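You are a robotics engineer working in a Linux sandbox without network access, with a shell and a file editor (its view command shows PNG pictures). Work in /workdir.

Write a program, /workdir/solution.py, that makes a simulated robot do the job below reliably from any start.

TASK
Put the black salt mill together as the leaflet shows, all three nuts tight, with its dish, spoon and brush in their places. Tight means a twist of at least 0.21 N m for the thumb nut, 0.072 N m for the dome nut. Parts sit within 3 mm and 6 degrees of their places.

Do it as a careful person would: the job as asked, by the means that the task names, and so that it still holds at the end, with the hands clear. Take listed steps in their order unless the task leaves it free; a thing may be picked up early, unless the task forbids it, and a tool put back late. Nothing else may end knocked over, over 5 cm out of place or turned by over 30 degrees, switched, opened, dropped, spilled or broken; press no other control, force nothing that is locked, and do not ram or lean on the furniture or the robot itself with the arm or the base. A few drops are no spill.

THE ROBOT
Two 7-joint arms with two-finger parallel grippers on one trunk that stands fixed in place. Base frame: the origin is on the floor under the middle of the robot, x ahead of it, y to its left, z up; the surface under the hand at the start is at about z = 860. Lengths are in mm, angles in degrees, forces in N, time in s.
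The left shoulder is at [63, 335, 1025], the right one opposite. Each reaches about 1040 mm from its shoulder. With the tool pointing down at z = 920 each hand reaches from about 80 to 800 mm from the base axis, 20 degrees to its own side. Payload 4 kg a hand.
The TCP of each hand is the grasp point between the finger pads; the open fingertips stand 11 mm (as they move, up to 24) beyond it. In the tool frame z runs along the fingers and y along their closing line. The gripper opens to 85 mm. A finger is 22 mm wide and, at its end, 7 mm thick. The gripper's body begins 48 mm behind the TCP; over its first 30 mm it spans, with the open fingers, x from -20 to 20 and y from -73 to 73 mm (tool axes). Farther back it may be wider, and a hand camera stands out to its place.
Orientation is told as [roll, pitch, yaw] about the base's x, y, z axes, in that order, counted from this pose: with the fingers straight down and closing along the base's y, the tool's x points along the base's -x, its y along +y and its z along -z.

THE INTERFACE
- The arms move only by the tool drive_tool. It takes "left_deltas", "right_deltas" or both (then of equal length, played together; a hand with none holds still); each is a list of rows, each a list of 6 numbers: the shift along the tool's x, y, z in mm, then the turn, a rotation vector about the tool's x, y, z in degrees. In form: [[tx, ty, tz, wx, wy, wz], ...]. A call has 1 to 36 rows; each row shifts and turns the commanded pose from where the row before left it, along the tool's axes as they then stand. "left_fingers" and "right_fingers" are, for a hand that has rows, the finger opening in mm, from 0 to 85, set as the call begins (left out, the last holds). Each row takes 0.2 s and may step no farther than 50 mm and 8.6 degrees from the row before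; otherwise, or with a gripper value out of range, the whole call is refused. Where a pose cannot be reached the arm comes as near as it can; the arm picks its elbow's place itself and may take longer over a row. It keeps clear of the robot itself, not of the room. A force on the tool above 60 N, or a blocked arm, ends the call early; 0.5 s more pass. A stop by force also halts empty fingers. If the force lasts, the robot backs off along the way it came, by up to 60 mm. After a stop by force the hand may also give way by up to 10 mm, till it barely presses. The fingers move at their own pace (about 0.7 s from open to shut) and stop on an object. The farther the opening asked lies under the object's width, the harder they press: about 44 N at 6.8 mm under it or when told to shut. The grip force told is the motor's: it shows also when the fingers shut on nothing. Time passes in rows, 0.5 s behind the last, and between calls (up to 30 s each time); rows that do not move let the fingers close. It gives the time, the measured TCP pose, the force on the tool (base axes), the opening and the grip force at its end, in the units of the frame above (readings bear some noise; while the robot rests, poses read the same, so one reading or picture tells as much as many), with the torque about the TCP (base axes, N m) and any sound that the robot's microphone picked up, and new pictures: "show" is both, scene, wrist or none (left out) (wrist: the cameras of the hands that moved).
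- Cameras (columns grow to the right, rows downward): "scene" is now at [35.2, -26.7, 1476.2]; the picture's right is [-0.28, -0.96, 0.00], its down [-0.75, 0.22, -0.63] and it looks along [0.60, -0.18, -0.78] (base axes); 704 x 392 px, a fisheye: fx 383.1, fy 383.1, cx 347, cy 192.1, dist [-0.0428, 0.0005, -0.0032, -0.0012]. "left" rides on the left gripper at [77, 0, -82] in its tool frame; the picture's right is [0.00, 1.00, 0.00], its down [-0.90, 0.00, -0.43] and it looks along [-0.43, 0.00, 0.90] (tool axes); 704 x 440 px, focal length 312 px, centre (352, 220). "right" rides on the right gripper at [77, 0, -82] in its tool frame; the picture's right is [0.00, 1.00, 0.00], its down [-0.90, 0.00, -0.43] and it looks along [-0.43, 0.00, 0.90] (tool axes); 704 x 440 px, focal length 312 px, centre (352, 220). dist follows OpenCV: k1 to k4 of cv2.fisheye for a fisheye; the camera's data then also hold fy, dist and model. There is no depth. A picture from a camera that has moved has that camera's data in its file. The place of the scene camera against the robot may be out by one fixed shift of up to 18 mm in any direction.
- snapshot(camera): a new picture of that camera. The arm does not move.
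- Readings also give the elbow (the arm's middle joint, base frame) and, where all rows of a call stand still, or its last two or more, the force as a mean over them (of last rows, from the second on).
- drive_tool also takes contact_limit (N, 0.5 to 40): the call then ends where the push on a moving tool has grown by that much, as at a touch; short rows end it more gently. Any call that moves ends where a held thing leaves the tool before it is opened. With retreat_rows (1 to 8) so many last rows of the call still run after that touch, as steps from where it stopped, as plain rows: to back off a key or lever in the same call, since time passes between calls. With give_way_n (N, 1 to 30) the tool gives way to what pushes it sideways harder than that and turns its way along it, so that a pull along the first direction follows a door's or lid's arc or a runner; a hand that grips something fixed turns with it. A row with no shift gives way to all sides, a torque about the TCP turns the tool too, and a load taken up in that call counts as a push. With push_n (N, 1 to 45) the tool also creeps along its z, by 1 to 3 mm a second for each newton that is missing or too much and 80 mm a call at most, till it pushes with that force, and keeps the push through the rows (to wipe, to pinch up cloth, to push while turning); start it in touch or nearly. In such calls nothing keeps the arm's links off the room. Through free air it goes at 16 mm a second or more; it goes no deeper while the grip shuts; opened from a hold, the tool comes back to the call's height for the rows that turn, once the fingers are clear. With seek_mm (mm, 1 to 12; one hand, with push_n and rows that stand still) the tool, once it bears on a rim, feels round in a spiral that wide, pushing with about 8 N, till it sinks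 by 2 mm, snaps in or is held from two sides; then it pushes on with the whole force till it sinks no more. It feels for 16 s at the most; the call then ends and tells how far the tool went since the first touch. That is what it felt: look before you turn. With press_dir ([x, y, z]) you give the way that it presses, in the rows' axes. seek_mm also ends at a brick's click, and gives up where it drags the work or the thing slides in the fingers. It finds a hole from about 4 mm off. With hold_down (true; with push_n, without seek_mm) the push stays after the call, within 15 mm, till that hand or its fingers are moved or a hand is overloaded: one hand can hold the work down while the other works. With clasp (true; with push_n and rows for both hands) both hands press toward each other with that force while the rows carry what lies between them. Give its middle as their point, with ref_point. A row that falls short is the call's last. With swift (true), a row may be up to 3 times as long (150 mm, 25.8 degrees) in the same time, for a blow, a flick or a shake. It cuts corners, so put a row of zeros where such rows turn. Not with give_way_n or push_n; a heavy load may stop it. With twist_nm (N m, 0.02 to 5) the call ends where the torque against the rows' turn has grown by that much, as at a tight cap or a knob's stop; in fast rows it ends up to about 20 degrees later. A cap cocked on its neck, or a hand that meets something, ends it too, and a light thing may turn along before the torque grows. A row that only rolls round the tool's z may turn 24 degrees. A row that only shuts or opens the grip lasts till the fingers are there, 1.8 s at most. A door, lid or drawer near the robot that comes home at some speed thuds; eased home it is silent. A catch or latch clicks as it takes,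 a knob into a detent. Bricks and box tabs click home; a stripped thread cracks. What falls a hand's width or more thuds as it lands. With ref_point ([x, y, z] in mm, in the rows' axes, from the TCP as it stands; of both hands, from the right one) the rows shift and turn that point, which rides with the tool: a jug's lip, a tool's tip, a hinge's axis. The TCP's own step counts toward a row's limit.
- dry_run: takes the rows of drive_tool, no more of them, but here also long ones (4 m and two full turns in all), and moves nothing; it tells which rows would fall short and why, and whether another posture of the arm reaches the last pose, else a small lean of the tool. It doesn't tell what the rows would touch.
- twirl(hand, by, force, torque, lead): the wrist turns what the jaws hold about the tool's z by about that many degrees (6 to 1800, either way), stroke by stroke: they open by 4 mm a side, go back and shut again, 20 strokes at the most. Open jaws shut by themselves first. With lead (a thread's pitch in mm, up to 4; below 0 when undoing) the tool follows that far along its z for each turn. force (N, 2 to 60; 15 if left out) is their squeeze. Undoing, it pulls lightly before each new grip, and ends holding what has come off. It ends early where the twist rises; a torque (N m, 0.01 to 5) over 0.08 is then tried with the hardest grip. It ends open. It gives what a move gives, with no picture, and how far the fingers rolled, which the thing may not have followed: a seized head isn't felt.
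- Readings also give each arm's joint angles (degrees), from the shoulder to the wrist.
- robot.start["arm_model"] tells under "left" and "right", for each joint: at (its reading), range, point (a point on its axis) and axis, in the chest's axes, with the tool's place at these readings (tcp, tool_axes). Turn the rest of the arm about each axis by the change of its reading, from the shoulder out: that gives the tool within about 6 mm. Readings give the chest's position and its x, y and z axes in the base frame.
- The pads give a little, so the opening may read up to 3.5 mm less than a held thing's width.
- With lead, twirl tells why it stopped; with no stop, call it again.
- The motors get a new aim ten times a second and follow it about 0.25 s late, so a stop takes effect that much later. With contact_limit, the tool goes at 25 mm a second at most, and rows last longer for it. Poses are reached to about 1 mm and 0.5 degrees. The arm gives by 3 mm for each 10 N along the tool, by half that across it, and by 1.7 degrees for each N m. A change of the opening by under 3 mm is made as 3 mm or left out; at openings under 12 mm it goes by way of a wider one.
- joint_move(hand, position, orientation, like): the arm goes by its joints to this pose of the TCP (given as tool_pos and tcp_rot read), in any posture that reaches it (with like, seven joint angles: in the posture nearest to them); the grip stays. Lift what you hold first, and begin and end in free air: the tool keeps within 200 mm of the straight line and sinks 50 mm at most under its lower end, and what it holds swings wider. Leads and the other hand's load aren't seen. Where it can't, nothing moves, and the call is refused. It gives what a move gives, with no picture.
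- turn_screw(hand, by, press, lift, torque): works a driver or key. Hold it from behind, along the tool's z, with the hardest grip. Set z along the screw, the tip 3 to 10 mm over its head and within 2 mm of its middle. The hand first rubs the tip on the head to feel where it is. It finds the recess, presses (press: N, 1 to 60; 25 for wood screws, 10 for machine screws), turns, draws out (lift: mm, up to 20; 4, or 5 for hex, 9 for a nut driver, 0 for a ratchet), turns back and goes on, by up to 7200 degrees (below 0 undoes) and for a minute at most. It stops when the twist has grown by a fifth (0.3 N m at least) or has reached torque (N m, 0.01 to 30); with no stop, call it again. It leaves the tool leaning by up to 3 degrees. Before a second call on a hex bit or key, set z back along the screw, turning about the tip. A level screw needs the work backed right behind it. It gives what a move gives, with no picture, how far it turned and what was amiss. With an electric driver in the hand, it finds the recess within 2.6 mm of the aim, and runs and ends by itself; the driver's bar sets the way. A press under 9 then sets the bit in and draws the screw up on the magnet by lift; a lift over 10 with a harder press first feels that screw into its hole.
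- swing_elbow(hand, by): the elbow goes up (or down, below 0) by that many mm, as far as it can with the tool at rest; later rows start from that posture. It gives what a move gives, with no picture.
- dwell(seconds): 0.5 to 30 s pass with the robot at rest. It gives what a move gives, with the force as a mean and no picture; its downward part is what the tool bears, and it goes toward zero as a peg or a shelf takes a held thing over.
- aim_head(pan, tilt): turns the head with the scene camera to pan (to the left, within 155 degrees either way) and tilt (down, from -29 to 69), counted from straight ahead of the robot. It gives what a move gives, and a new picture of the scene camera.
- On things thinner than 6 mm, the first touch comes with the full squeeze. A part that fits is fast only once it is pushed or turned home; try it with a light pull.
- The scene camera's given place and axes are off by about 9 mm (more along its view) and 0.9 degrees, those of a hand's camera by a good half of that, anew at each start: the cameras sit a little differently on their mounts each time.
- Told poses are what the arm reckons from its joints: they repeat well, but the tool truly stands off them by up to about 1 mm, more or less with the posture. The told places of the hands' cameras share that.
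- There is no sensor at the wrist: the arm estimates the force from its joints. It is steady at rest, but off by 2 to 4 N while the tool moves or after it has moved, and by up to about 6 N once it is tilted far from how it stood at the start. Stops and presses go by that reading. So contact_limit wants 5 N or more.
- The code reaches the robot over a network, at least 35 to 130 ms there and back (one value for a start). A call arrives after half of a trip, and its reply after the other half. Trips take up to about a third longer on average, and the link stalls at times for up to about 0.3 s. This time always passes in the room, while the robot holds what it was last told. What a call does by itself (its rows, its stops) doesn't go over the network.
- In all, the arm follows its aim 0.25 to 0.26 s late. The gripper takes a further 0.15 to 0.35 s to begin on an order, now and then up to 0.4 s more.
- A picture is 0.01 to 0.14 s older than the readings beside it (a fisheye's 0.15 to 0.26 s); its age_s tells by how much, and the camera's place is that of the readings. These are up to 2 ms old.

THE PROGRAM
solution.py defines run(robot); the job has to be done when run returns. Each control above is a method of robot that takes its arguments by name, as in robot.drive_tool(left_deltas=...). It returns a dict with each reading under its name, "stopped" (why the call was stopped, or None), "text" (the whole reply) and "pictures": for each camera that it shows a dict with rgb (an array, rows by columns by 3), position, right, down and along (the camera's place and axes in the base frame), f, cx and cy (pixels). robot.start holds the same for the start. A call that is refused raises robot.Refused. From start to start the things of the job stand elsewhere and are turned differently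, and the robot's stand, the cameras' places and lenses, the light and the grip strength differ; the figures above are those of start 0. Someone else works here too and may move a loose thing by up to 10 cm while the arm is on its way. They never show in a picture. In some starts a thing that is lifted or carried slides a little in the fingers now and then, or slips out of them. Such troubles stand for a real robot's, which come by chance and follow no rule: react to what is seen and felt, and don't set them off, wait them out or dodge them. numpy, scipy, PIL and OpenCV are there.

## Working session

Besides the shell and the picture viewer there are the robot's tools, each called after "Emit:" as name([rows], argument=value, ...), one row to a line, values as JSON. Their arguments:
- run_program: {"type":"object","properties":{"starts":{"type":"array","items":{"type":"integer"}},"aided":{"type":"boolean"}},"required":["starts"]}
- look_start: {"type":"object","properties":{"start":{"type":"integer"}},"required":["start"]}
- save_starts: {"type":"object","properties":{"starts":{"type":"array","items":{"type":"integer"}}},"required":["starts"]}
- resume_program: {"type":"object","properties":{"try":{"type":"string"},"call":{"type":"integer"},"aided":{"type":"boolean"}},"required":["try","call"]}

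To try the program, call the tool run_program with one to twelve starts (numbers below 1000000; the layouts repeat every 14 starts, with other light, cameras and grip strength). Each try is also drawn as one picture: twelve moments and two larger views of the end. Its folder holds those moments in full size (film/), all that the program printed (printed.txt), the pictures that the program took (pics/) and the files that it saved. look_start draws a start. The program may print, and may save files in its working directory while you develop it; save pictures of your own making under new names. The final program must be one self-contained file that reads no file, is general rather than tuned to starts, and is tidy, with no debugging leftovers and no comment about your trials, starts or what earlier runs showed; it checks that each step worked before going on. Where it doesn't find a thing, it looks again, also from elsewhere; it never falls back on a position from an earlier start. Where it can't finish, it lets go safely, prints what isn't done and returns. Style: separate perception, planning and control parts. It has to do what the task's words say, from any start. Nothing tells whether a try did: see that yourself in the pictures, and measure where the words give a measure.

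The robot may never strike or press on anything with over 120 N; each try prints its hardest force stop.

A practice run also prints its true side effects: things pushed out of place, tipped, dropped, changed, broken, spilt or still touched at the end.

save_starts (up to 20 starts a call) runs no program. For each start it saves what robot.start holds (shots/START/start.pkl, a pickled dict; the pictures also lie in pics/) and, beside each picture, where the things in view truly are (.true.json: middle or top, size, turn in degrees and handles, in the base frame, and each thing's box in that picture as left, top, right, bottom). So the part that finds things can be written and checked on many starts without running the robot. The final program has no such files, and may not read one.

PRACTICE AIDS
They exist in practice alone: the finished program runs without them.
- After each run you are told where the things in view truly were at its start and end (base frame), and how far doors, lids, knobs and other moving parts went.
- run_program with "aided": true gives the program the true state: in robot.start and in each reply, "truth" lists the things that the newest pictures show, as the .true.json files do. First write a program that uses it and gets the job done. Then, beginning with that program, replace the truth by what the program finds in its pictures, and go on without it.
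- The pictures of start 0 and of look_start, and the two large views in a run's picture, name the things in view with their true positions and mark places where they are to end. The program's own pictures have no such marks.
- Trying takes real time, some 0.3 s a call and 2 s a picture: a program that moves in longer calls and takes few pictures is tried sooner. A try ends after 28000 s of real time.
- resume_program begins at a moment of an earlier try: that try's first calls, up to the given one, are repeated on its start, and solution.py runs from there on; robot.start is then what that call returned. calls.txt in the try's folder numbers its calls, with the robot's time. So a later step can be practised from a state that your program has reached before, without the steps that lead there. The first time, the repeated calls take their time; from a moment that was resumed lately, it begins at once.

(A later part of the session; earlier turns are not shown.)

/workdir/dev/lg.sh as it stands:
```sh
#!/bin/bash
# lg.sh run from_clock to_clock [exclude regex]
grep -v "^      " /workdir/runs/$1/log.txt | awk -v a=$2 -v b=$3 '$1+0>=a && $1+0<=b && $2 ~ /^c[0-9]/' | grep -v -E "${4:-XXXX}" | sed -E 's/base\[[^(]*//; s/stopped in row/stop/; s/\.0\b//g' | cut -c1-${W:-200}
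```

```bash
cd /workdir; for s in 22 24 21; do echo == $s; W=400 dev/lg.sh 018_start$s 0 9999 "mill|recognise| pre |slide|hover|gripped| over |taken|SURVEY" | sed -E 's/LOCATE [^)]*\)/LOC/; s/\| off[^]]*\]//; s/ w\[[^]]*\]//g' | cut -c1-150; done
```

```text
== 22
11 c6 p2   relaxed left [-27.4 13.1 9.1 76.1 -2.1 91.1 46.3]  F[-0.5 -1.1 -1.7] w85.1 
157 c119 p28 SHIFT [-46 0 0]
171 c125 p28   drawn  F[9.3 -1.1 -0.7] w66.9 
197 c147 p33 LOC thumb nut[429.5 305.7 873.3] t59 s0.57 (true d[-0 0 1] t59)
197 c147 p33 DRAG [-0 -78 0] [430.9 306.2 913.8] [0 0 -1] thumb nut[429.5 305.7 873.3] t59 s0.57 (true d[-0 0 1] t59)
212 c153 p33   touch [-0.24 0.29 -0.53]  F[-1 -1.1 2.3] w0 
216 c154 p33   dragged [-0.24 -77.2 -30.1]  F[-0.6 3.2 4.5] w0 
236 c171 p37 SEARCH [429.5 227.7 873.3] thumb nut[504.6 542.3 866.9] t180 s0.55 (true d[0 -0 0] t180) thumb nut[425.5 304.9 868.8] t28 s0.68 (true d[-
250 c183 p40 LOC thumb nut[425.6 304.8 869.2] t29 s0.65 (true d[-1 0 1] t29)
264 c195 p43 LOC thumb nut[504 542.5 866.8] t180 s0.52 (true d[1 -1 0] t180)
264 c195 p43 DRAG [33.9 33.9 0] [500.7 544.8 898.1] [0 0 -1] thumb nut[504 542.5 866.8] t180 s0.52 (true d[1 -1 0] t180)
279 c201 p43   touch [0.64 0.47 -0.7]  F[-0.2 -1.9 4.6] w0 
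282 c202 p43   dragged [32.9 33.1 -0.6]  F[-1.4 -3.4 7.4] w0 
301 c219 p47 SEARCH [538 576.5 866.8] thumb nut[425.6 304.8 869.2] t29 s0.65 thumb nut[533.2 571.7 866.9] t180 s0.53
315 c231 p50 LOCATE thumb nut thumb nut[533.2 571.7 866.9] t180 s0.53 thumb nut[533.1 571.8 867] t180 s0.54
336 c246 p53 LOCATE spacer spacer[720.9 -203.9 883.8] t0 s0.72 spacer[720.8 -204.3 883.7] t0 s0.66
336 c246 p53 DRAG [48 0 0] [723.5 -202.2 914.1] [0.12 -0.12 -0.98] spacer[720.8 -204.3 883.7] t0 s0.66
347 c252 p53   touch [-0.1 0.13 0.64]  F[-1.6 -0.7 2.3] w0 
350 c253 p53   dragged [48.1 -0.47 -21.2]  F[-1 0.5 0.9] w0 
370 c270 p57 SEARCH [768.8 -204.3 883.7] spacer[737.8 -202.1 870.1] t88 s0.48
384 c282 p60 LOCATE spacer spacer[737.8 -202.1 870.1] t88 s0.48 spacer[737.4 -202.1 870.5] t90 s0.61
404 c297 p63 LOCATE spoon spoon[615.5 472.5 917.4] t0 y-90.4 s0.74 spoon[614.9 472.8 917.7] t0 y-90.9 s0.79
404 c298 p63 PLAN spoon left w11.4 g16.2 | [595 473 925] l40 o16 c10.1 | [499 359 904] l-50 o16 c14.6 ->tilt90
440 c315 p67   set down [-0.11 0.32 -0.06]  F[1.1 -0.2 -1.3] w12 stop 7 (left hand)
458 c330 p70 LOCATE spoon spoon[504 354.2 884] t90 y48.2 s0.00 spoon[505.3 355.4 883.8] t90 y48.7 s0.77
470 c342 p73 LOCATE spoon spoon[505.3 355.4 883.8] t90 y48.7 s0.77 spoon[505.2 355.6 884.1] t90 y48.6 s0.77
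470 c343 p73 PLAN spoon left w11.4 g13.1 | [501 359 906] l35 o9 c3.5 | [610 494 923] l-55 o16 c10.6 ->tilt0
503 c360 p77   down 0.21 [-0.12 0.52 0.21]  F[1.2 1.6 4.5] w12 
503 c360 p77   set down [-0.12 0.52 0.21]  F[1.2 1.6 4.5] w12 
521 c375 p80 LOCATE spoon spoon[615.7 472.8 917.3] t0 y-147.3 s0.00 spoon[615.6 472.1 917.5] t0 y-147.1 s0.76
521 c376 p80 PLAN spoon left w4.3 g1.6 | [615 470 968] l5 o16 c0.3 | [618 8 979] l5 o16 c0.3 ->tilt0
564 c395 p85   down -0.58 [-0.43 0.5 -0.58]  F[-0.2 -0.6 -0.1] w3.9 stop 15 (left hand
576 c406 p87 DONE spoon[619.2 8.9 928.1] t0 y-175.9 s0.47
592 c418 p90 LOCATE brush brush[615 407.4 913.6] t0 s0.72 brush[614.6 407.7 913.6] t0 s0.67
592 c419 p90 PLAN brush left w17.6 g2.3 | [607 425 961] l-70 o16 c9 | [461 142 888] l20 o16 c1.3 ->tilt90
622 c436 p94   set down [0.45 -0.66 -0.45]  F[-0.4 -0.7 -0.6] w17.9 stop 8 (left hand)
640 c451 p97 LOCATE brush brush[504.3 161.6 868.4] t90 s0.00 brush[507.5 155.1 867.2] t88 s0.63
652 c463 p100 LOCATE brush brush[507.5 155.1 867.2] t88 s0.63 brush[507.5 155.4 867.3] t88 s0.62
652 c464 p100 PLAN brush left w17.6 g4.2 | [464 134 888] l33 o16 c2.6 | [617 390 963] l-55 o16 c6.3 ->tilt0
686 c481 p104   down -0.43 [0.31 0.66 -0.43]  F[0.2 -3.8 3] w17.6 stop 15 (left hand
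686 c481 p104   set down [0.31 0.66 -0.43]  F[0.2 -3.8 3] w17.6 stop 15 (left hand
702 c496 p107 LOCATE brush brush[613.8 409.8 913.6] t0 s0.00 brush[614.4 407.8 913.6] t0 s0.70
702 c497 p107 PLAN brush left w17.6 g2 | [614 408 970] l0 o16 c0 | [530 3 981] l-0 o16 c0 ->tilt0
729 c516 p112   down -0.89 [-0.1 -0.08 -0.89]  F[-1.5 0.3 4.7] w17.6 
743 c527 p114 DONE brush[528.8 3.6 924.6] t0 s0.40
750 c530 p114 END real 809.8 89.8 692
== 24
142 c112 p28 SHIFT None
156 c124 p31 LOC crank[501.9 -311.8 868.3] t91 y92.2 s0.71 (true d[0 2 -0] t90 y93)
156 c125 p31 PLAN crank right w72.8 g13.3 | [503 -311 881] l16 o12 c1.4 | [603 -306 900] l-45 o12 c4.2 ->tilt30
188 c142 p35   set down [0.15 0.22 -0.99]  F[0.1 0.8 0.9] w73.3 stop 8 (right hand
205 c157 p38 LOC crank[599.8 -313.4 891.6] t0 y172.5 s0.81 (true d[1 1 0] t0 y173)
218 c169 p41 LOC spacer[583.6 -380.9 883.1] t0 s0.74 (true d[1 1 -0] t0)
218 c169 p41 DRAG [-46.4 12.4 0] [581.1 -385.7 912.3] [0 0 -1] spacer[583.6 -380.9 883.1] t0 s0.74 (true d[1 1 -0] t0)
233 c175 p41   touch [0.19 -0.59 -0.05]  F[-0.7 3.3 2] w0 
236 c176 p41   dragged [-44.7 11.2 -0.05]  F[2.8 0.1 5.8] w0 
255 c193 p45 SEARCH [537.3 -368.5 883.1] spacer[538.5 -369.2 883.2] t0 s0.64 (true d[1 1 -0] t0)
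268 c205 p48 LOC spacer[538.4 -369.3 883.3] t0 s0.64 (true d[1 1 -0] t0)
289 c220 p51 LOC spoon[643.3 341 918] t0 y-87.7 s0.62 (true d[-1 -0 -1] t0 y-89)
289 c221 p51 PLAN spoon left w11.4 g13.1 | [622 340 923] l55 o16 c15.5 | [597 262 906] l-35 o5 c8.7 ->tilt90
325 c238 p55   set down [-0.22 0.02 -0.69]  F[1 0.3 -0.4] w12.2 stop 8 (left hand)
342 c253 p58 LOC spoon[597.7 256.6 885.6] t89 y-142.9 s0.78 (true d[-1 -1 -2] t90 y37)
355 c265 p61 LOC spoon[597.6 256.5 885.5] t89 y-142.9 s0.75 (true d[-1 -1 -2] t90 y37)
355 c266 p61 PLAN spoon left w11.4 g11 | [595 260 906] l34 o5 c3.4 | [643 361 922] l-55 o16 c10.8 ->tilt0
388 c283 p65   down 0.22 [-0.36 -0.76 0.22]  F[1.1 -0.6 -0.2] w12.2 stop 14 (left hand
388 c283 p65   set down [-0.36 -0.76 0.22]  F[1.1 -0.6 -0.2] w12.2 stop 14 (left hand
406 c298 p68 LOC spoon[644 341.2 918.3] t0 y167.5 s0.68 (true d[-1 -0 -1] t0 y167)
406 c299 p68 PLAN spoon left w4.3 g1.6 | [642 341 969] l5 o16 c0.4 | [621 1 978] l5 o16 c12.3 ->tilt0
447 c318 p73   down 1.2 [0.09 0 1.2]  F[0.4 1.7 1.1] w3.8 stop 14 (left hand
460 c329 p75 DONE spoon[623.2 4.1 927.3] t0 y-176.7 s0.36 (true d[-1 -0 -0] t0 y-179)
474 c341 p78 LOC brush[645 275.9 914.2] t0 s0.66 (true d[-1 0 -1] t0)
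474 c342 p78 PLAN brush left w17.6 g3.5 | [643 295 966] l-60 o16 c7.6 | [507 161 906] l30 o9 c2.8 ->tilt90
503 c359 p82   set down [0.09 -0.14 -2.4]  F[-0.6 1.6 5.9] w17.9 
522 c374 p85 LOC brush[552.1 186.3 884.8] t86 s0.60 (true d[-1 -0 1] t88)
534 c386 p88 LOC brush[552.1 186.4 884.9] t87 s0.61 (true d[-1 -0 1] t88)
534 c387 p88 PLAN brush left w17.6 g4.2 | [508 161 905] l42 o9 c4.6 | [648 292 966] l-45 o16 c5.1 ->tilt0
563 c404 p92   down -0.31 [0.44 -1 -0.31]  F[1.2 2.5 6.6] w17.6 
563 c404 p92   set down [0.44 -1 -0.31]  F[1.2 2.5 6.6] w17.6 
580 c419 p95 LOC brush[645.2 276.2 914.2] t0 s0.67 (true d[-1 -0 -0] t0)
580 c420 p95 PLAN brush left w17.6 g2 | [642 272 969] l20 o16 c1.3 | [683 -56 979] l20 o16 c1.3 ->tilt0
610 c439 p100   down 0.77 [0.22 -0.24 0.77]  F[0.4 1.5 1.5] w17.6 stop 15 (left hand
623 c450 p102 DONE brush[689.2 -57.3 923.7] t0 s0.33 (true d[-1 -1 0] t0)
631 c453 p102 END real 688.9 93.9 689
== 21
145 c112 p28 SHIFT None
168 c127 p31 LOC pillar[681.5 53.5 870] t90 s0.81 (true d[1 -0 1] t90)
168 c127 p31 DRAG [24 -41.6 0] [684.4 49.3 906.8] [0.09 -0.15 -0.98] pillar[681.5 53.5 870] t90 s0.81 (true d[1 -0 1] t90)
182 c133 p31   touch [0.19 -0.47 0.13]  F[0.3 -0.3 4] w0 
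186 c134 p31   dragged [23.4 -41.2 -13.2]  F[-1 -2 0.8] w0 
206 c151 p35 SEARCH [705.5 11.9 870] pillar[431 317.1 903.8] t0 s0.83 (true d[0 -0 0] t0) pillar[683.9 41.5 870.3] t90 s0.75 (true d[1 -0 1] t90)
220 c163 p38 LOC pillar[683.9 41.4 870.3] t90 s0.80 (true d[1 -0 1] t90)
244 c178 p41 LOC grip[660.1 -206.2 876.6] t180 s0.78 (true d[-1 1 -1] t180)
244 c178 p41 DRAG [48 0 0] [657.4 -203.9 917.5] [0 0 -1] grip[660.1 -206.2 876.6] t180 s0.78 (true d[-1 1 -1] t180)
255 c184 p41   touch [-0 -0.1 -1]  F[-1.2 0 5] w0 
259 c185 p41   dragged [47.4 0.7 -0.8]  F[-4.2 -0.2 5.7] w0 
278 c202 p45 SEARCH [708.1 -206.2 876.6] grip[705.5 -205.8 876.5] t180 s0.82 (true d[-2 1 -0] t180)
292 c214 p48 LOC grip[705.5 -205.6 876.5] t180 s0.78 (true d[-1 1 -1] t180)
306 c226 p51 LOC crank[757.1 -425.1 885.7] t20 y136.6 s0.87 (true d[-1 1 -1] t20 y137)
306 c227 p51 PLAN crank right w18 g6.8 | [776 -439 892] l22 o16 c5 | [686 -382 905] l35 o16 c2.6 ->tilt0
335 c244 p55   set down [-0.11 -0.15 1.5]  F[0.1 -0.2 -0.6] w18 stop 8 (right hand
355 c259 p58 LOC crank[671.9 -366.2 892.4] t0 y132.3 s0.81 (true d[-1 1 -0] t0 y132)
376 c274 p61 LOC spoon[604.1 290.3 917.2] t0 y-91.1 s0.69 (true d[1 -0 -0] t0 y-90)
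376 c275 p61   dry left hand would fall short: row 13 (row 13: joint 6 at its end (1 is at the shoulder); short by 5 mm and 0 degrees; another posture
391 c279 p61 PLAN spoon right w11.4 g13.7 | [582 291 920] l60 o16 c10.3 | [480 -9 888] l-30 o16 c4.1 ->tilt90
423 c297 p65   set down [0.24 0.87 0.38]  F[-0.5 -0.8 0.9] w12 stop 7 (right hand
440 c312 p68 LOC spoon[476.6 -5.3 867] t90 y172.7 s0.79 (true d[-2 1 -1] t90 y173)
453 c316 p68   relaxed right [-29.3 13.1 6.4 76.1 -1.2 90.9 45.6]  F[0.1 1.3 -1.3] w85.2 
470 c328 p71 LOC spoon[476.8 -5.3 866.7] t90 y172.8 s0.79 (true d[-2 1 -1] t90 y173)
481 c332 p71 PLAN spoon left w11.4 g8.8 | [476 -8 887] l-20 o16 c1.3 | [608 310 920] l70 o16 c7.1 ->tilt0
510 c349 p75   down 15.6 [-1.1 -0.88 15.6]  F[2.7 -0.1 3.1] w12 stop 6 (left hand)
516 c350 p75   seek 0.6 [-3.2 1.7 0.6]  F[1.1 -2.3 4.1] w12 stop 3 (left hand)
516 c350 p75   set down [-3.2 1.7 0.6]  F[1.1 -2.3 4.1] w12 stop 3 (left hand)
536 c365 p78 LOC spoon[603.8 289.8 917.3] t0 y-148 s0.75 (true d[0 -1 -0] t0 y-149)
536 c366 p78 PLAN spoon left w4.3 g1.6 | [604 289 968] l0 o16 c0 | [503 -98 978] l0 o16 c0.4 ->tilt0
576 c385 p83   down -0.18 [0.49 -0.07 -0.18]  F[-2.4 -1.2 5.7] w4 
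588 c396 p85 DONE spoon[500.9 -96.7 927.5] t0 y52.6 s0.44 (true d[0 -0 -1] t0 y54)
604 c408 p88 LOC brush[604.2 225.1 913.3] t0 s0.68 (true d[1 -0 -0] t0)
604 c409 p88 PLAN brush left w17.6 g2.3 | [606 244 961] l-70 o16 c8.2 | [461 206 906] l20 o16 c5.4 ->tilt90
638 c426 p92   set down [0.32 0.21 -1.5]  F[-0.1 -0.4 1.4] w17.6 stop 8 (left hand)
655 c441 p95 LOC brush[478.6 161.3 885.1] t88 s0.75 (true d[0 -0 1] t88)
668 c453 p98 LOC brush[478.6 161.4 885.1] t88 s0.74 (true d[0 -0 1] t88)
668 c454 p98 PLAN brush left w17.6 g3.4 | [459 206 907] l23 o16 c1.5 | [606 244 963] l-65 o16 c7.6 ->tilt0
696 c471 p102   down 0.27 [0.27 -0.34 0.27]  F[0.4 -1.5 2.8] w17.6 stop 14 (left hand
696 c471 p102   set down [0.27 -0.34 0.27]  F[0.4 -1.5 2.8] w17.6 stop 14 (left hand
714 c486 p105 LOC brush[604.4 224.9 913.1] t0 s0.63 (true d[1 -1 1] t0)
714 c487 p105 PLAN brush left w17.6 g2 | [605 225 969] l-0 o16 c0 | [555 -24 980] l-0 o16 c0 ->tilt0
742 c506 p110   down -0.66 [-0.34 0.29 -0.66]  F[0.1 -1.9 3.7] w17.6 stop 15 (left hand
756 c517 p112 DONE brush[554 -24.8 923.8] t0 s0.41 (true d[1 -0 0] t0)
763 c520 p112 END real 833 93.5 699
```

```bash
cd /workdir && ls && ls dev src && wc -l src/*.py
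```

```text
dev
pics
runs
shots
solution.py
src
start0
dev:
ba0.py
base.py
build.sh
cache
ed.py
hough.py
lg.sh
listtruth.py
load.py
m.png
m2.png
margins.py
mc.py
mont.py
p1.py
p2.py
p3.py
p3b.py
p4.py
sol.py
src_ctx4
src_ctx5
t1.py
t10.py
t11.py
t12.py
t13.py
t2.py
t20.py
t21.py
t22.py
t23.py
t24.py
t25.py
t26.py
t27.py
t28.py
t3.py
t4.py
t5.py
t6.py
t7.py
t8.py
t9.py
trace.py
tri.py
tune.py
why.py
x0.py
x1.py
x2.py
x3.py
x4.py
x5.py

src:
00_head.py
10_geometry.py
20_solids.py
22_parts.py
25_gripper.py
30_camera.py
34_fit.py
36_bench.py
38_detect.py
39_bench.py
40_reach.py
44_grasp.py
46_nuts.py
60_arm.py
70_job.py
    18 src/00_head.py
   117 src/10_geometry.py
   244 src/20_solids.py
   138 src/22_parts.py
    76 src/25_gripper.py
   228 src/30_camera.py
    86 src/34_fit.py
   118 src/36_bench.py
   261 src/38_detect.py
   219 src/39_bench.py
   179 src/40_reach.py
   335 src/44_grasp.py
    67 src/46_nuts.py
   177 src/60_arm.py
   486 src/70_job.py
  2749 total
```

```bash
cd /workdir && cat src/70_job.py
```

```text
# =============================================================================
# The job
# =============================================================================

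class Job:
    """Builds the mill step by step. One hand works at a time, while the other waits aside."""

    TRIES = 8

    def __init__(self, robot):
        link = Link(robot)
        self.arms = {hand: Arm(link, hand) for hand in SIDE}
        self.reaches = [arm.reach for arm in self.arms.values()]
        self.bench = Bench()
        self.done = set()
        self.attempt = 0

    def run(self):
        if not self.bench.base:
            self.insist(self.survey)
        if not self.bench.mounted:
            self.insist(self.clear_around_base)
            self.insist(self.draw_base_near)
        for step in LEAFLET:
            if step not in self.done:
                self.insist(self.complete, step)
            if step.kind == "dome nut":
                self.insist(self.point_crank, -90, 50)
        self.insist(self.point_crank, 0, 4)
        for kind in ("grip", *UTENSILS):
            self.insist(self.complete, step_of(kind))

    def insist(self, action, *arguments):
        """Repeats an action until it has gone as planned, and grows less particular about what it sees."""
        for self.attempt in range(self.TRIES):
            self.bench.lenience = np.interp(self.attempt, (0, 5), (1, 0.7))
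            try:
                self.empty_hands()
                return action(*arguments)
            except Mishap as mishap:
                print(f"Trying again: {mishap}.")
                if isinstance(mishap, Slip):
                    self.bench.lost.append(mishap.body)
                DEV(self, "MISHAP", mishap)
        raise Mishap("too many tries")

    def complete(self, step):
        """Takes a step of the leaflet on from wherever it stands."""
        self.done.discard(step)
        if step not in self.bench.mounted:
            self.mount(step, self.locate(step.kind))
        self.check_seat(step)
        if step.thread:
            self.tighten(step)
        self.done.add(step)
        DEV(self, "DONE", bodies=[self.bench.mounted[step]])

    def finish(self):
        """Lets go of everything, takes the hands aside and tells what is not done."""
        with suppress(Mishap):
            self.empty_hands()
        for arm in self.arms.values():
            with suppress(Mishap):
                if arm.load:
                    arm.feel(Pose((*arm.aim.p[:2], self.bench.table), arm.aim.R))
                    self.release(arm, arm.opening + 10)
            with suppress(Mishap):
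                self.park(arm)
        undone = [step.kind for step in LEAFLET if step not in self.done]
        print(f"Not done: {', '.join(undone)}." if undone else "The mill is put together.")

    # ---- getting about

    def use(self, hand):
        """The arm of that hand, in an easy posture and with the other one out of its way."""
        for arm in self.arms.values():
            if arm.hand != hand or arm.awkward:
                self.park(arm)
        return self.arms[hand]

    def hand_for(self, point):
        """The hand that is at the point already, else the one whose shoulder is nearer."""
        return min(self.arms.values(),
                   key=lambda arm: (norm((arm.pose.p - point)[:2]) > 150, norm(arm.reach.shoulder - point))).hand

    def park(self, arm):
        pose = parking_pose(arm.side, Bench.NOMINAL_HEIGHT)
        if norm(arm.pose.p - pose.p) > 40:
            self.travel(arm, pose)
        if arm.awkward:
            arm.relax(pose)

    def travel(self, arm, goal, opening=None):
        """Goes up, over everything, and ends above the goal."""
        outline = np.vstack([gripper(width).cloud for width in {arm.opening, opening or arm.opening}])
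        outline = arm.load.grasp.outline if arm.load else outline
        room = Room(self.bench, arm.held)
        for last_try in (False, True):
            path = room.route(arm.reach, arm.aim, goal, outline, arm.twist, low=bool(arm.load))
            if path and arm.can_follow(thinned(path, 30)):
                break
            DEV(self, "NO ROUTE", arm.hand, bool(path), goal.p, arm.told("joint angles"))
            if last_try:
                raise Mishap(f"the {arm.hand} hand finds no way there")
            self.back_out(arm)
        arm.glide(path[0], step=15)
        arm.glide(*thinned(path, len(path.p) // 2 + 1)[1:], fingers=opening)

    def back_out(self, arm):
        """Rises as the reach allows and goes to wait in an easy posture."""
        risen = arm.aim
        while risen.p[2] < self.bench.table + 290:
            risen = risen.shifted(40 * Z)
            risen = arm.reach.eased(risen, risen.p)
            arm.move(risen)
        arm.relax(parking_pose(arm.side, Bench.NOMINAL_HEIGHT))

    def can_follow(self, hand, poses):
        arm = self.use(hand)
        return arm.can_follow(thinned(arm.reach.sweep(arm.aim, poses[0], twist=arm.twist), 12)[1:] + poses[1:])

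    # ---- looking

    def survey(self):
        """Looks over the whole table, each time from somewhat different places."""
        views, offset = [], (0, 30, -30)[self.bench.surveys % 3]
        for hand in SIDE:
            arm = self.use(hand)
            for pose in survey_poses(arm.side, self.bench.table, offset):
                self.travel(arm, arm.reach.eased(pose, pose.p), 85)
                views.append(arm.look())
        self.bench.survey(views)
        DEV(self, "SURVEY", self.bench.table, self.bench.missing, bodies=self.bench.beside())
        if not self.bench.base:
            raise Mishap("the base is not to be seen")

    def inspect(self, target, twists=(-100, 0, 100), distance=60):
        """Close views of a place from several sides, which differ from one attempt to the next."""
        arm, room, views = self.use(self.hand_for(target)), Room(self.bench), []
        for twist in sorted(np.add(twists, (0, 20, -20)[self.attempt % 3]), reverse=bool(arm.twist > 0)):
            self.travel(arm, room.viewpoint(arm.reach, target, twist, distance), 85)
            views.append(arm.look())
        return views

    def look_around(self, lost):
        views = self.inspect(np.r_[lost.middle[:2], self.bench.table + 20], (-120, -40, 40, 120), 130)
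        self.bench.search(lost, views)
        DEV(self, "SEARCH", lost.middle, bodies=[body for body in self.bench.loose if body.kind == lost.kind])

    def look_for_lost(self):
        while self.bench.lost:
            lost = self.bench.lost.pop()
            if lost.kind in self.bench.missing:
                self.look_around(lost)

    def locate(self, kind, near=None):
        """A loose part of this kind, just seen from close by. If need be it is sought ever more widely."""
        def look_on_mill():
            self.look_around(Body(kind, self.bench.base.pose))

        for search in (self.look_for_lost, self.look_for_lost, self.survey, look_on_mill):
            sought = bool(self.bench.lost) or search != self.look_for_lost
            search()
            known = [body for body in self.bench.loose if body.kind == kind]
            if known:
                body = min(known, key=lambda body: not body.upright if near is None else norm(body.middle - near))
                found = self.bench.recognise(body, self.inspect(body.middle), sought)
                DEV(self, "LOCATE", kind, bodies=[body] + ([found] if found else []))
                if found:
                    return found
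        raise Mishap(f"the {kind} is not to be seen")

    def look_at_mill(self, target, twists=(-70, 70), unsure=()):
        """Views of a place on the mill, which tell where it stands and, if they are of its top, how its crank points."""
        views = self.inspect(target, twists)
        if not self.bench.track_mill(views, {*unsure, *self.bench.rotor}):
            self.survey()
            raise Mishap("the mill is no longer where it was")
        if self.bench.rotor and target[2] > self.bench.seat(step_of("crank")).p[2]:
            self.bench.track_crank(views)
        return views

    # ---- handling

    def planner(self, body):
        return Planner(self.bench, body, self.reaches, self.can_follow)

    def pick(self, body, plan):
        """Takes a loose part as planned. Returns the arm that then holds it."""
        arm, tool = self.use(plan.hand), plan.pick.tool
        DEV(self, "PLAN", body.kind, plan=plan)
        standoff = 25 * way_out(tool)
        self.travel(arm, tool.shifted(standoff), plan.pick.opening)
        for _ in range(2):
            motion, share = fit([body], [arm.look()], SHIFTING, self.bench.beside(body))
            DEV(self, "  pre", motion.p, share, body.score)
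            if share < 0.2 * self.bench.lenience ** 3:
                self.bench.lose(body)
                raise Mishap(f"the {body.kind} is no longer where it was")
            arm.creep((motion @ tool).shifted(standoff))
        body.pose = motion @ body.pose
        arm.creep(motion @ tool)
        arm.set_fingers(plan.grasp.width - 10)
        DEV(self, "  gripped", arm.opening, plan.grasp.width, arm=arm)
        if abs(arm.opening - plan.grasp.width) > min(3.5, plan.grasp.width / 2):
            self.bench.lose(body)
            self.open_and_leave(arm, plan.pick.opening)
            raise Mishap(f"the fingers did not close on the {body.kind}")
        self.bench.loose.remove(body)
        if body.kind in UTENSILS and body.upright:
            self.bench.holes.setdefault(body.kind, body.pose)
        arm.load = Load.taken(body, arm.look(), self.bench.beside())
        DEV(self, "  taken", load=arm.load, planned=plan.grasp.tool.inverse())
        if arm.move(arm.aim.shifted(25 * Z), step=5, contact_limit=14 + 3 * self.attempt):
            self.bench.loose.append(self.release(arm, plan.pick.opening))
            raise Mishap(f"the {body.kind} does not come free")
        return arm

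    def check_load(self, arm, view):
        """Takes note if the part has slid in the fingers."""
        if arm.load.update(view, self.bench.mill):
            print(f"The {arm.load.kind} slid in the fingers.")

    def open_and_leave(self, arm, opening):
        arm.set_fingers(opening)
        arm.move(arm.aim.shifted(20 * way_out(arm.aim)), step=6)

    def release(self, arm, opening):
        """Eases off, lets go and rises. Returns the part as the fingers left it."""
        arm.move(Pose((*arm.aim.p[:2], arm.pose.p[2]), arm.aim.R))
        body, arm.load = arm.held, None
        self.open_and_leave(arm, opening)
        return body

    def set_down(self, arm, target, stance):
        """Puts the held part on the table or a board, or into its hole there."""
        kind = arm.load.kind
        sunk = SHAPES[kind].sunk if Body(kind, target).upright and self.bench.holes.pop(kind, None) else 0
        self.travel(arm, stance.tool.shifted((sunk + 15) * Z))
        self.check_load(arm, arm.look())
        tool = arm.load.tool_for(target, stance.tool)
        arm.creep(tool.shifted((sunk + 8) * Z))
        if sunk:
            self.insert(arm, tool, sunk)
        else:
            arm.feel(tool.shifted(-5 * Z))
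        DEV(self, "  set down", arm.pose.p - tool.p, arm=arm)
        body = self.release(arm, stance.opening)
        self.bench.loose.insert(0, stood_up(body, self.bench.ground) or body)

    def empty_hands(self):
        """Puts down what a hand still holds."""
        for arm in self.arms.values():
            if arm.load:
                stance = Planner(self.bench, arm.held, [arm.reach], self.can_follow).anywhere(arm.load.grasp)
                if not stance:
                    raise Mishap(f"there is no place to put the {arm.load.kind}")
                self.set_down(arm, stance.tool @ arm.load.hold, stance)

    def move_aside(self, body):
        """Puts a part on a free spot, upright if it can. Returns it as it is then seen."""
        plan = self.planner(body).aside()
        if not plan:
            return self.drag_out(body)
        self.set_down(self.pick(body, plan), plan.target, plan.place)
        return self.locate(body.kind, plan.target.p)

    def drag_out(self, body):
        """Drags a part that cannot be gripped into the open, under the fingertips. Returns it as it is then seen."""
        plan = self.planner(body).drag()
        if not plan:
            raise Mishap(f"the {body.kind} cannot be taken as it lies")
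        hand, tool, shift = plan
        DEV(self, "DRAG", shift, tool.p, tool.z, bodies=[body])
        arm, back = self.use(hand), -40 * tool.z
        self.travel(arm, tool.shifted(back), 0)
        arm.creep(tool.shifted(back + 4 * Z))
        arm.feel(tool.shifted(4 * Z))
        arm.press_down()
        DEV(self, "  touch", arm.pose.p - tool.p, arm=arm)
        arm.press_down(arm.aim.shifted(shift), step=4)
        DEV(self, "  dragged", arm.pose.p - tool.p, arm=arm)
        arm.move(arm.aim.shifted(5 * Z), arm.aim.shifted(back + 5 * Z), step=6)
        body.pose = body.pose.shifted(shift)
        self.bench.lose(body)
        return self.locate(body.kind, body.middle)

    def clear_around_base(self):
        """Tipped parts next to the base are stood up elsewhere while there is still room around them."""
        for body in list(self.bench.loose):
            if not body.upright and body.kind not in UTENSILS and norm(body.middle - self.bench.base.pose.p) < 170:
                self.move_aside(self.locate(body.kind, body.middle))

    def draw_base_near(self):
        """Draws the base by its brass ring to where all three nuts can be turned from above."""
        self.look_at_mill(self.bench.base.pose.p)
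        shift = base_shift(self.bench, self.reaches)
        DEV(self, "SHIFT", shift)
        if shift is not None:
            arm = self.use(self.hand_for(self.bench.base.pose.p))
            tool = around_ring(self.bench.base, arm.reach, shift)
            self.travel(arm, arm.reach.eased(tool.shifted(90 * Z), tool.p + 70 * Z), RING_WIDTH + 7)
            arm.creep(tool)
            arm.set_fingers(RING_WIDTH - 4)
            arm.move(tool.shifted(shift), step=4, contact_limit=35)
            self.bench.move_mill(Pose((arm.pose.p - tool.p) * (1, 1, 0)))
            DEV(self, "  drawn", arm=arm)
            self.open_and_leave(arm, RING_WIDTH + 10)
            self.look_at_mill(self.bench.base.pose.p)

    # ---- mounting

    def mount(self, step, body):
        """Brings a loose part to its seat, by way of other places if it has to be turned or handed over."""
        for _ in range(5):
            plan = self.planner(body).to_seat(step)
            if plan:
                break
            body = self.move_aside(body)
        else:
            raise Mishap(f"the {step.kind} cannot be brought to the mill")
        arm = self.pick(body, plan)
        try:
            if not self.insert(arm, self.hover(arm, step, plan), step.entry, step.run):
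                arm.glide(arm.aim.shifted(10 * Z), step=4)
                raise Mishap(f"the {step.kind} did not go in")
            self.bench.mounted[step] = self.release(arm, plan.place.opening)
        except Slip as slip:
            if norm((slip.body.pose.p - self.bench.seat(step).p)[:2]) > 15:
                raise
            print(f"Over its place, {slip}.")
            self.bench.mounted[step] = slip.body

    def hover(self, arm, step, plan):
        """Lines the held part up just over its seat. Returns the tool's pose with the part seated."""
        within = self.bench.seat(step).inverse() @ plan.target
        self.travel(arm, plan.place.tool.shifted((step.entry + 15) * Z))
        for height in (step.entry + 5, step.entry + 3):
            view = arm.look()
            self.check_load(arm, view)
            if not self.bench.track_mill([view], [arm.held]):
                self.empty_hands()
                self.look_at_mill(self.bench.seat(step).p)
                raise Mishap("the mill did not show under the hand")
            DEV(self, "  hover", bodies=[self.bench.base], arm=arm)
            tool = arm.load.tool_for(self.bench.seat(step) @ within, plan.place.tool)
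            arm.creep(arm.reach.eased(tool.shifted(height * Z), self.bench.seat(step).p + height * Z, 6))
        return tool

    def insert(self, arm, tool, entry, run=0):
        """Lowers the held part toward a pose of the tool, feeling for the way in. Returns whether it went in."""
        def height():
            return arm.pose.p[2] - tool.p[2] - run

        for radius in (2.5, 2.5, 4, None):
            arm.feel(Pose((*arm.aim.p[:2], tool.p[2] - 4), arm.aim.R), 6)
            DEV(self, "  down", height(), arm.pose.p - tool.p, arm=arm)
            if height() < 2.5 or not radius:
                break
            arm.press_down(seek_mm=radius)
            DEV(self, "  seek", height(), arm.pose.p - tool.p, arm=arm)
            for angle in (12, -24, 42, -60, 78, -96) if arm.load.kind == "crank" else ():
                if 2.5 < height() < 12:
                    arm.press_down(arm.aim.turned(turn(angle * Z), (arm.aim @ arm.load.hold).p))
                    DEV(self, "  wiggle", angle, height(), arm.pose.p - tool.p, arm=arm)
            if height() < 2.5:
                break
        return height() < max(entry / 2, 2.5)

    def check_seat(self, step):
        """Makes sure by looking that a part sits in its place. One that is stuck above it is put on anew."""
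        for twists in ((-70, 70), (-115, 0, 115)):
            body = self.bench.mounted[step]
            views = self.look_at_mill(self.bench.seat(step).p + body.shape.middle * Z, twists, [body])
            seen = self.bench.over_seat(step, views)
            if seen and self.bench.take_as_seated(step, seen, views):
                return
        del self.bench.mounted[step]
        DEV(self, "UNSEATED", bodies=[seen or body])
        if seen:
            self.bench.loose.append(seen)
            self.mount(step, seen)
        else:
            self.bench.lost.append(body)
        raise Mishap(f"the {step.kind} did not sit in its place")

    # ---- nuts

    def nut_hand(self, step):
        return hand_for_nut(self.reaches, step.kind, self.bench.seat(step).p).hand

    @contextmanager
    def fingers_at(self, arm, step):
        """Keeps the open fingers around a nut, from above. Gives the tool's pose for the nut run home."""
        def home():
            foot = self.bench.seat(step).p
            return over_nut(step.kind, foot, arm.reach.yaw_for(foot, 0))

        lift = self.bench.height(step) * Z
        above = home().shifted(lift + 50 * Z)
        self.travel(arm, arm.reach.eased(above, above.p - 20 * Z), PINCHES[step.kind][0].width + 16)
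        if not self.bench.track_mill([arm.look()]):
            raise Mishap("the mill did not show under the hand")
        try:
            arm.creep(home().shifted(lift))
            yield home()
        finally:
            risen = arm.aim.shifted(40 * Z)
            arm.move(arm.reach.eased(risen, risen.p - 20 * Z), step=8)

    @contextmanager
    def crank_blocked(self, step):
        """Keeps the other hand's shut fingers in the crank's way, if the nut would turn the shaft along."""
        if step.guide != "shaft":
            self.use(self.nut_hand(step))
            yield
            return
        arm = next(arm for arm in self.arms.values() if arm.hand != self.nut_hand(step))
        for tool in crank_stops(self.bench, arm.reach, over_nut(step.kind, self.bench.seat(step).p, 0))[:25]:
            outside = tool.shifted(-50 * tool.z)
            if self.can_follow(arm.hand, [outside.shifted(50 * Z), outside, tool]):
                break
        else:
            raise Mishap("no hand can hold the crank")
        self.travel(arm, outside, 0)
        arm.creep(outside)
        try:
            arm.creep(tool)
            DEV(self, "  block", tool.p, tool.z, tool.x, arm=arm)
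            yield
        finally:
            arm.move(outside, step=8)

    def tighten(self, step):
        """Turns a nut tight and sees that it is home. If it is not, it is backed off and turned down anew."""
        arm, thread = self.arms[self.nut_hand(step)], step.thread
        for jammed in (False, True):
            with self.crank_blocked(step), self.fingers_at(arm, step) as home:
                if jammed:
                    arm.twirl(-720, force=thread.squeeze, lead=-thread.pitch)
                    arm.set_fingers(PINCHES[step.kind][0].width + 16)
                tight = self.run_down(arm, thread, home)
            self.check_seat(step)
            DEV(self, "TIGHT", tight, self.bench.height(step), bodies=[self.bench.mounted[step]])
            if tight and self.bench.height(step) < 2.3:
                return
        raise Mishap(f"the {step.kind} is not tight yet")

    def run_down(self, arm, thread, home):
        """Turns a nut until its torque has stopped it three times, then once more a little harder."""
        def stopped(angle, torque):
            met = arm.twirl(angle, force=thread.squeeze, torque=torque, lead=thread.pitch)
            arm.move(Pose(home.p + 2 * Z, swing(arm.aim.z, -Z) @ arm.aim.R))
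            return met

        stops = 0
        for _ in range(10):
            stops = stops + 1 if stopped(60 if stops else 1800, thread.torque) else max(stops - 1, 0)
            if stops == 3:
                stopped(30, 1.4 * thread.torque)
                return True
        return False

    def point_crank(self, bearing, leeway):
        """Turns the crank to a bearing on the mill, by the dome nut and the way that keeps it tight."""
        step = step_of("dome nut")
        for _ in range(4):
            self.look_at_mill(self.bench.seat(step).p)
            wrong = wrap(heading(self.bench.part("crank").pose.x) - heading(self.bench.base.pose.x) - bearing)
            DEV(self, "POINT", bearing, wrong)
            if abs(wrong) < leeway:
                return
            arm = self.use(self.nut_hand(step))
            with self.fingers_at(arm, step):
                arm.twirl(wrong if wrong > 6 else wrong + 360, force=step.thread.squeeze)
        raise Mishap("the crank does not point the right way")


def run(robot):
    job = Job(robot)
    try:
        job.run()
    except Mishap as mishap:
        print(f"Giving up: {mishap}.")
    finally:
        job.finish()
```

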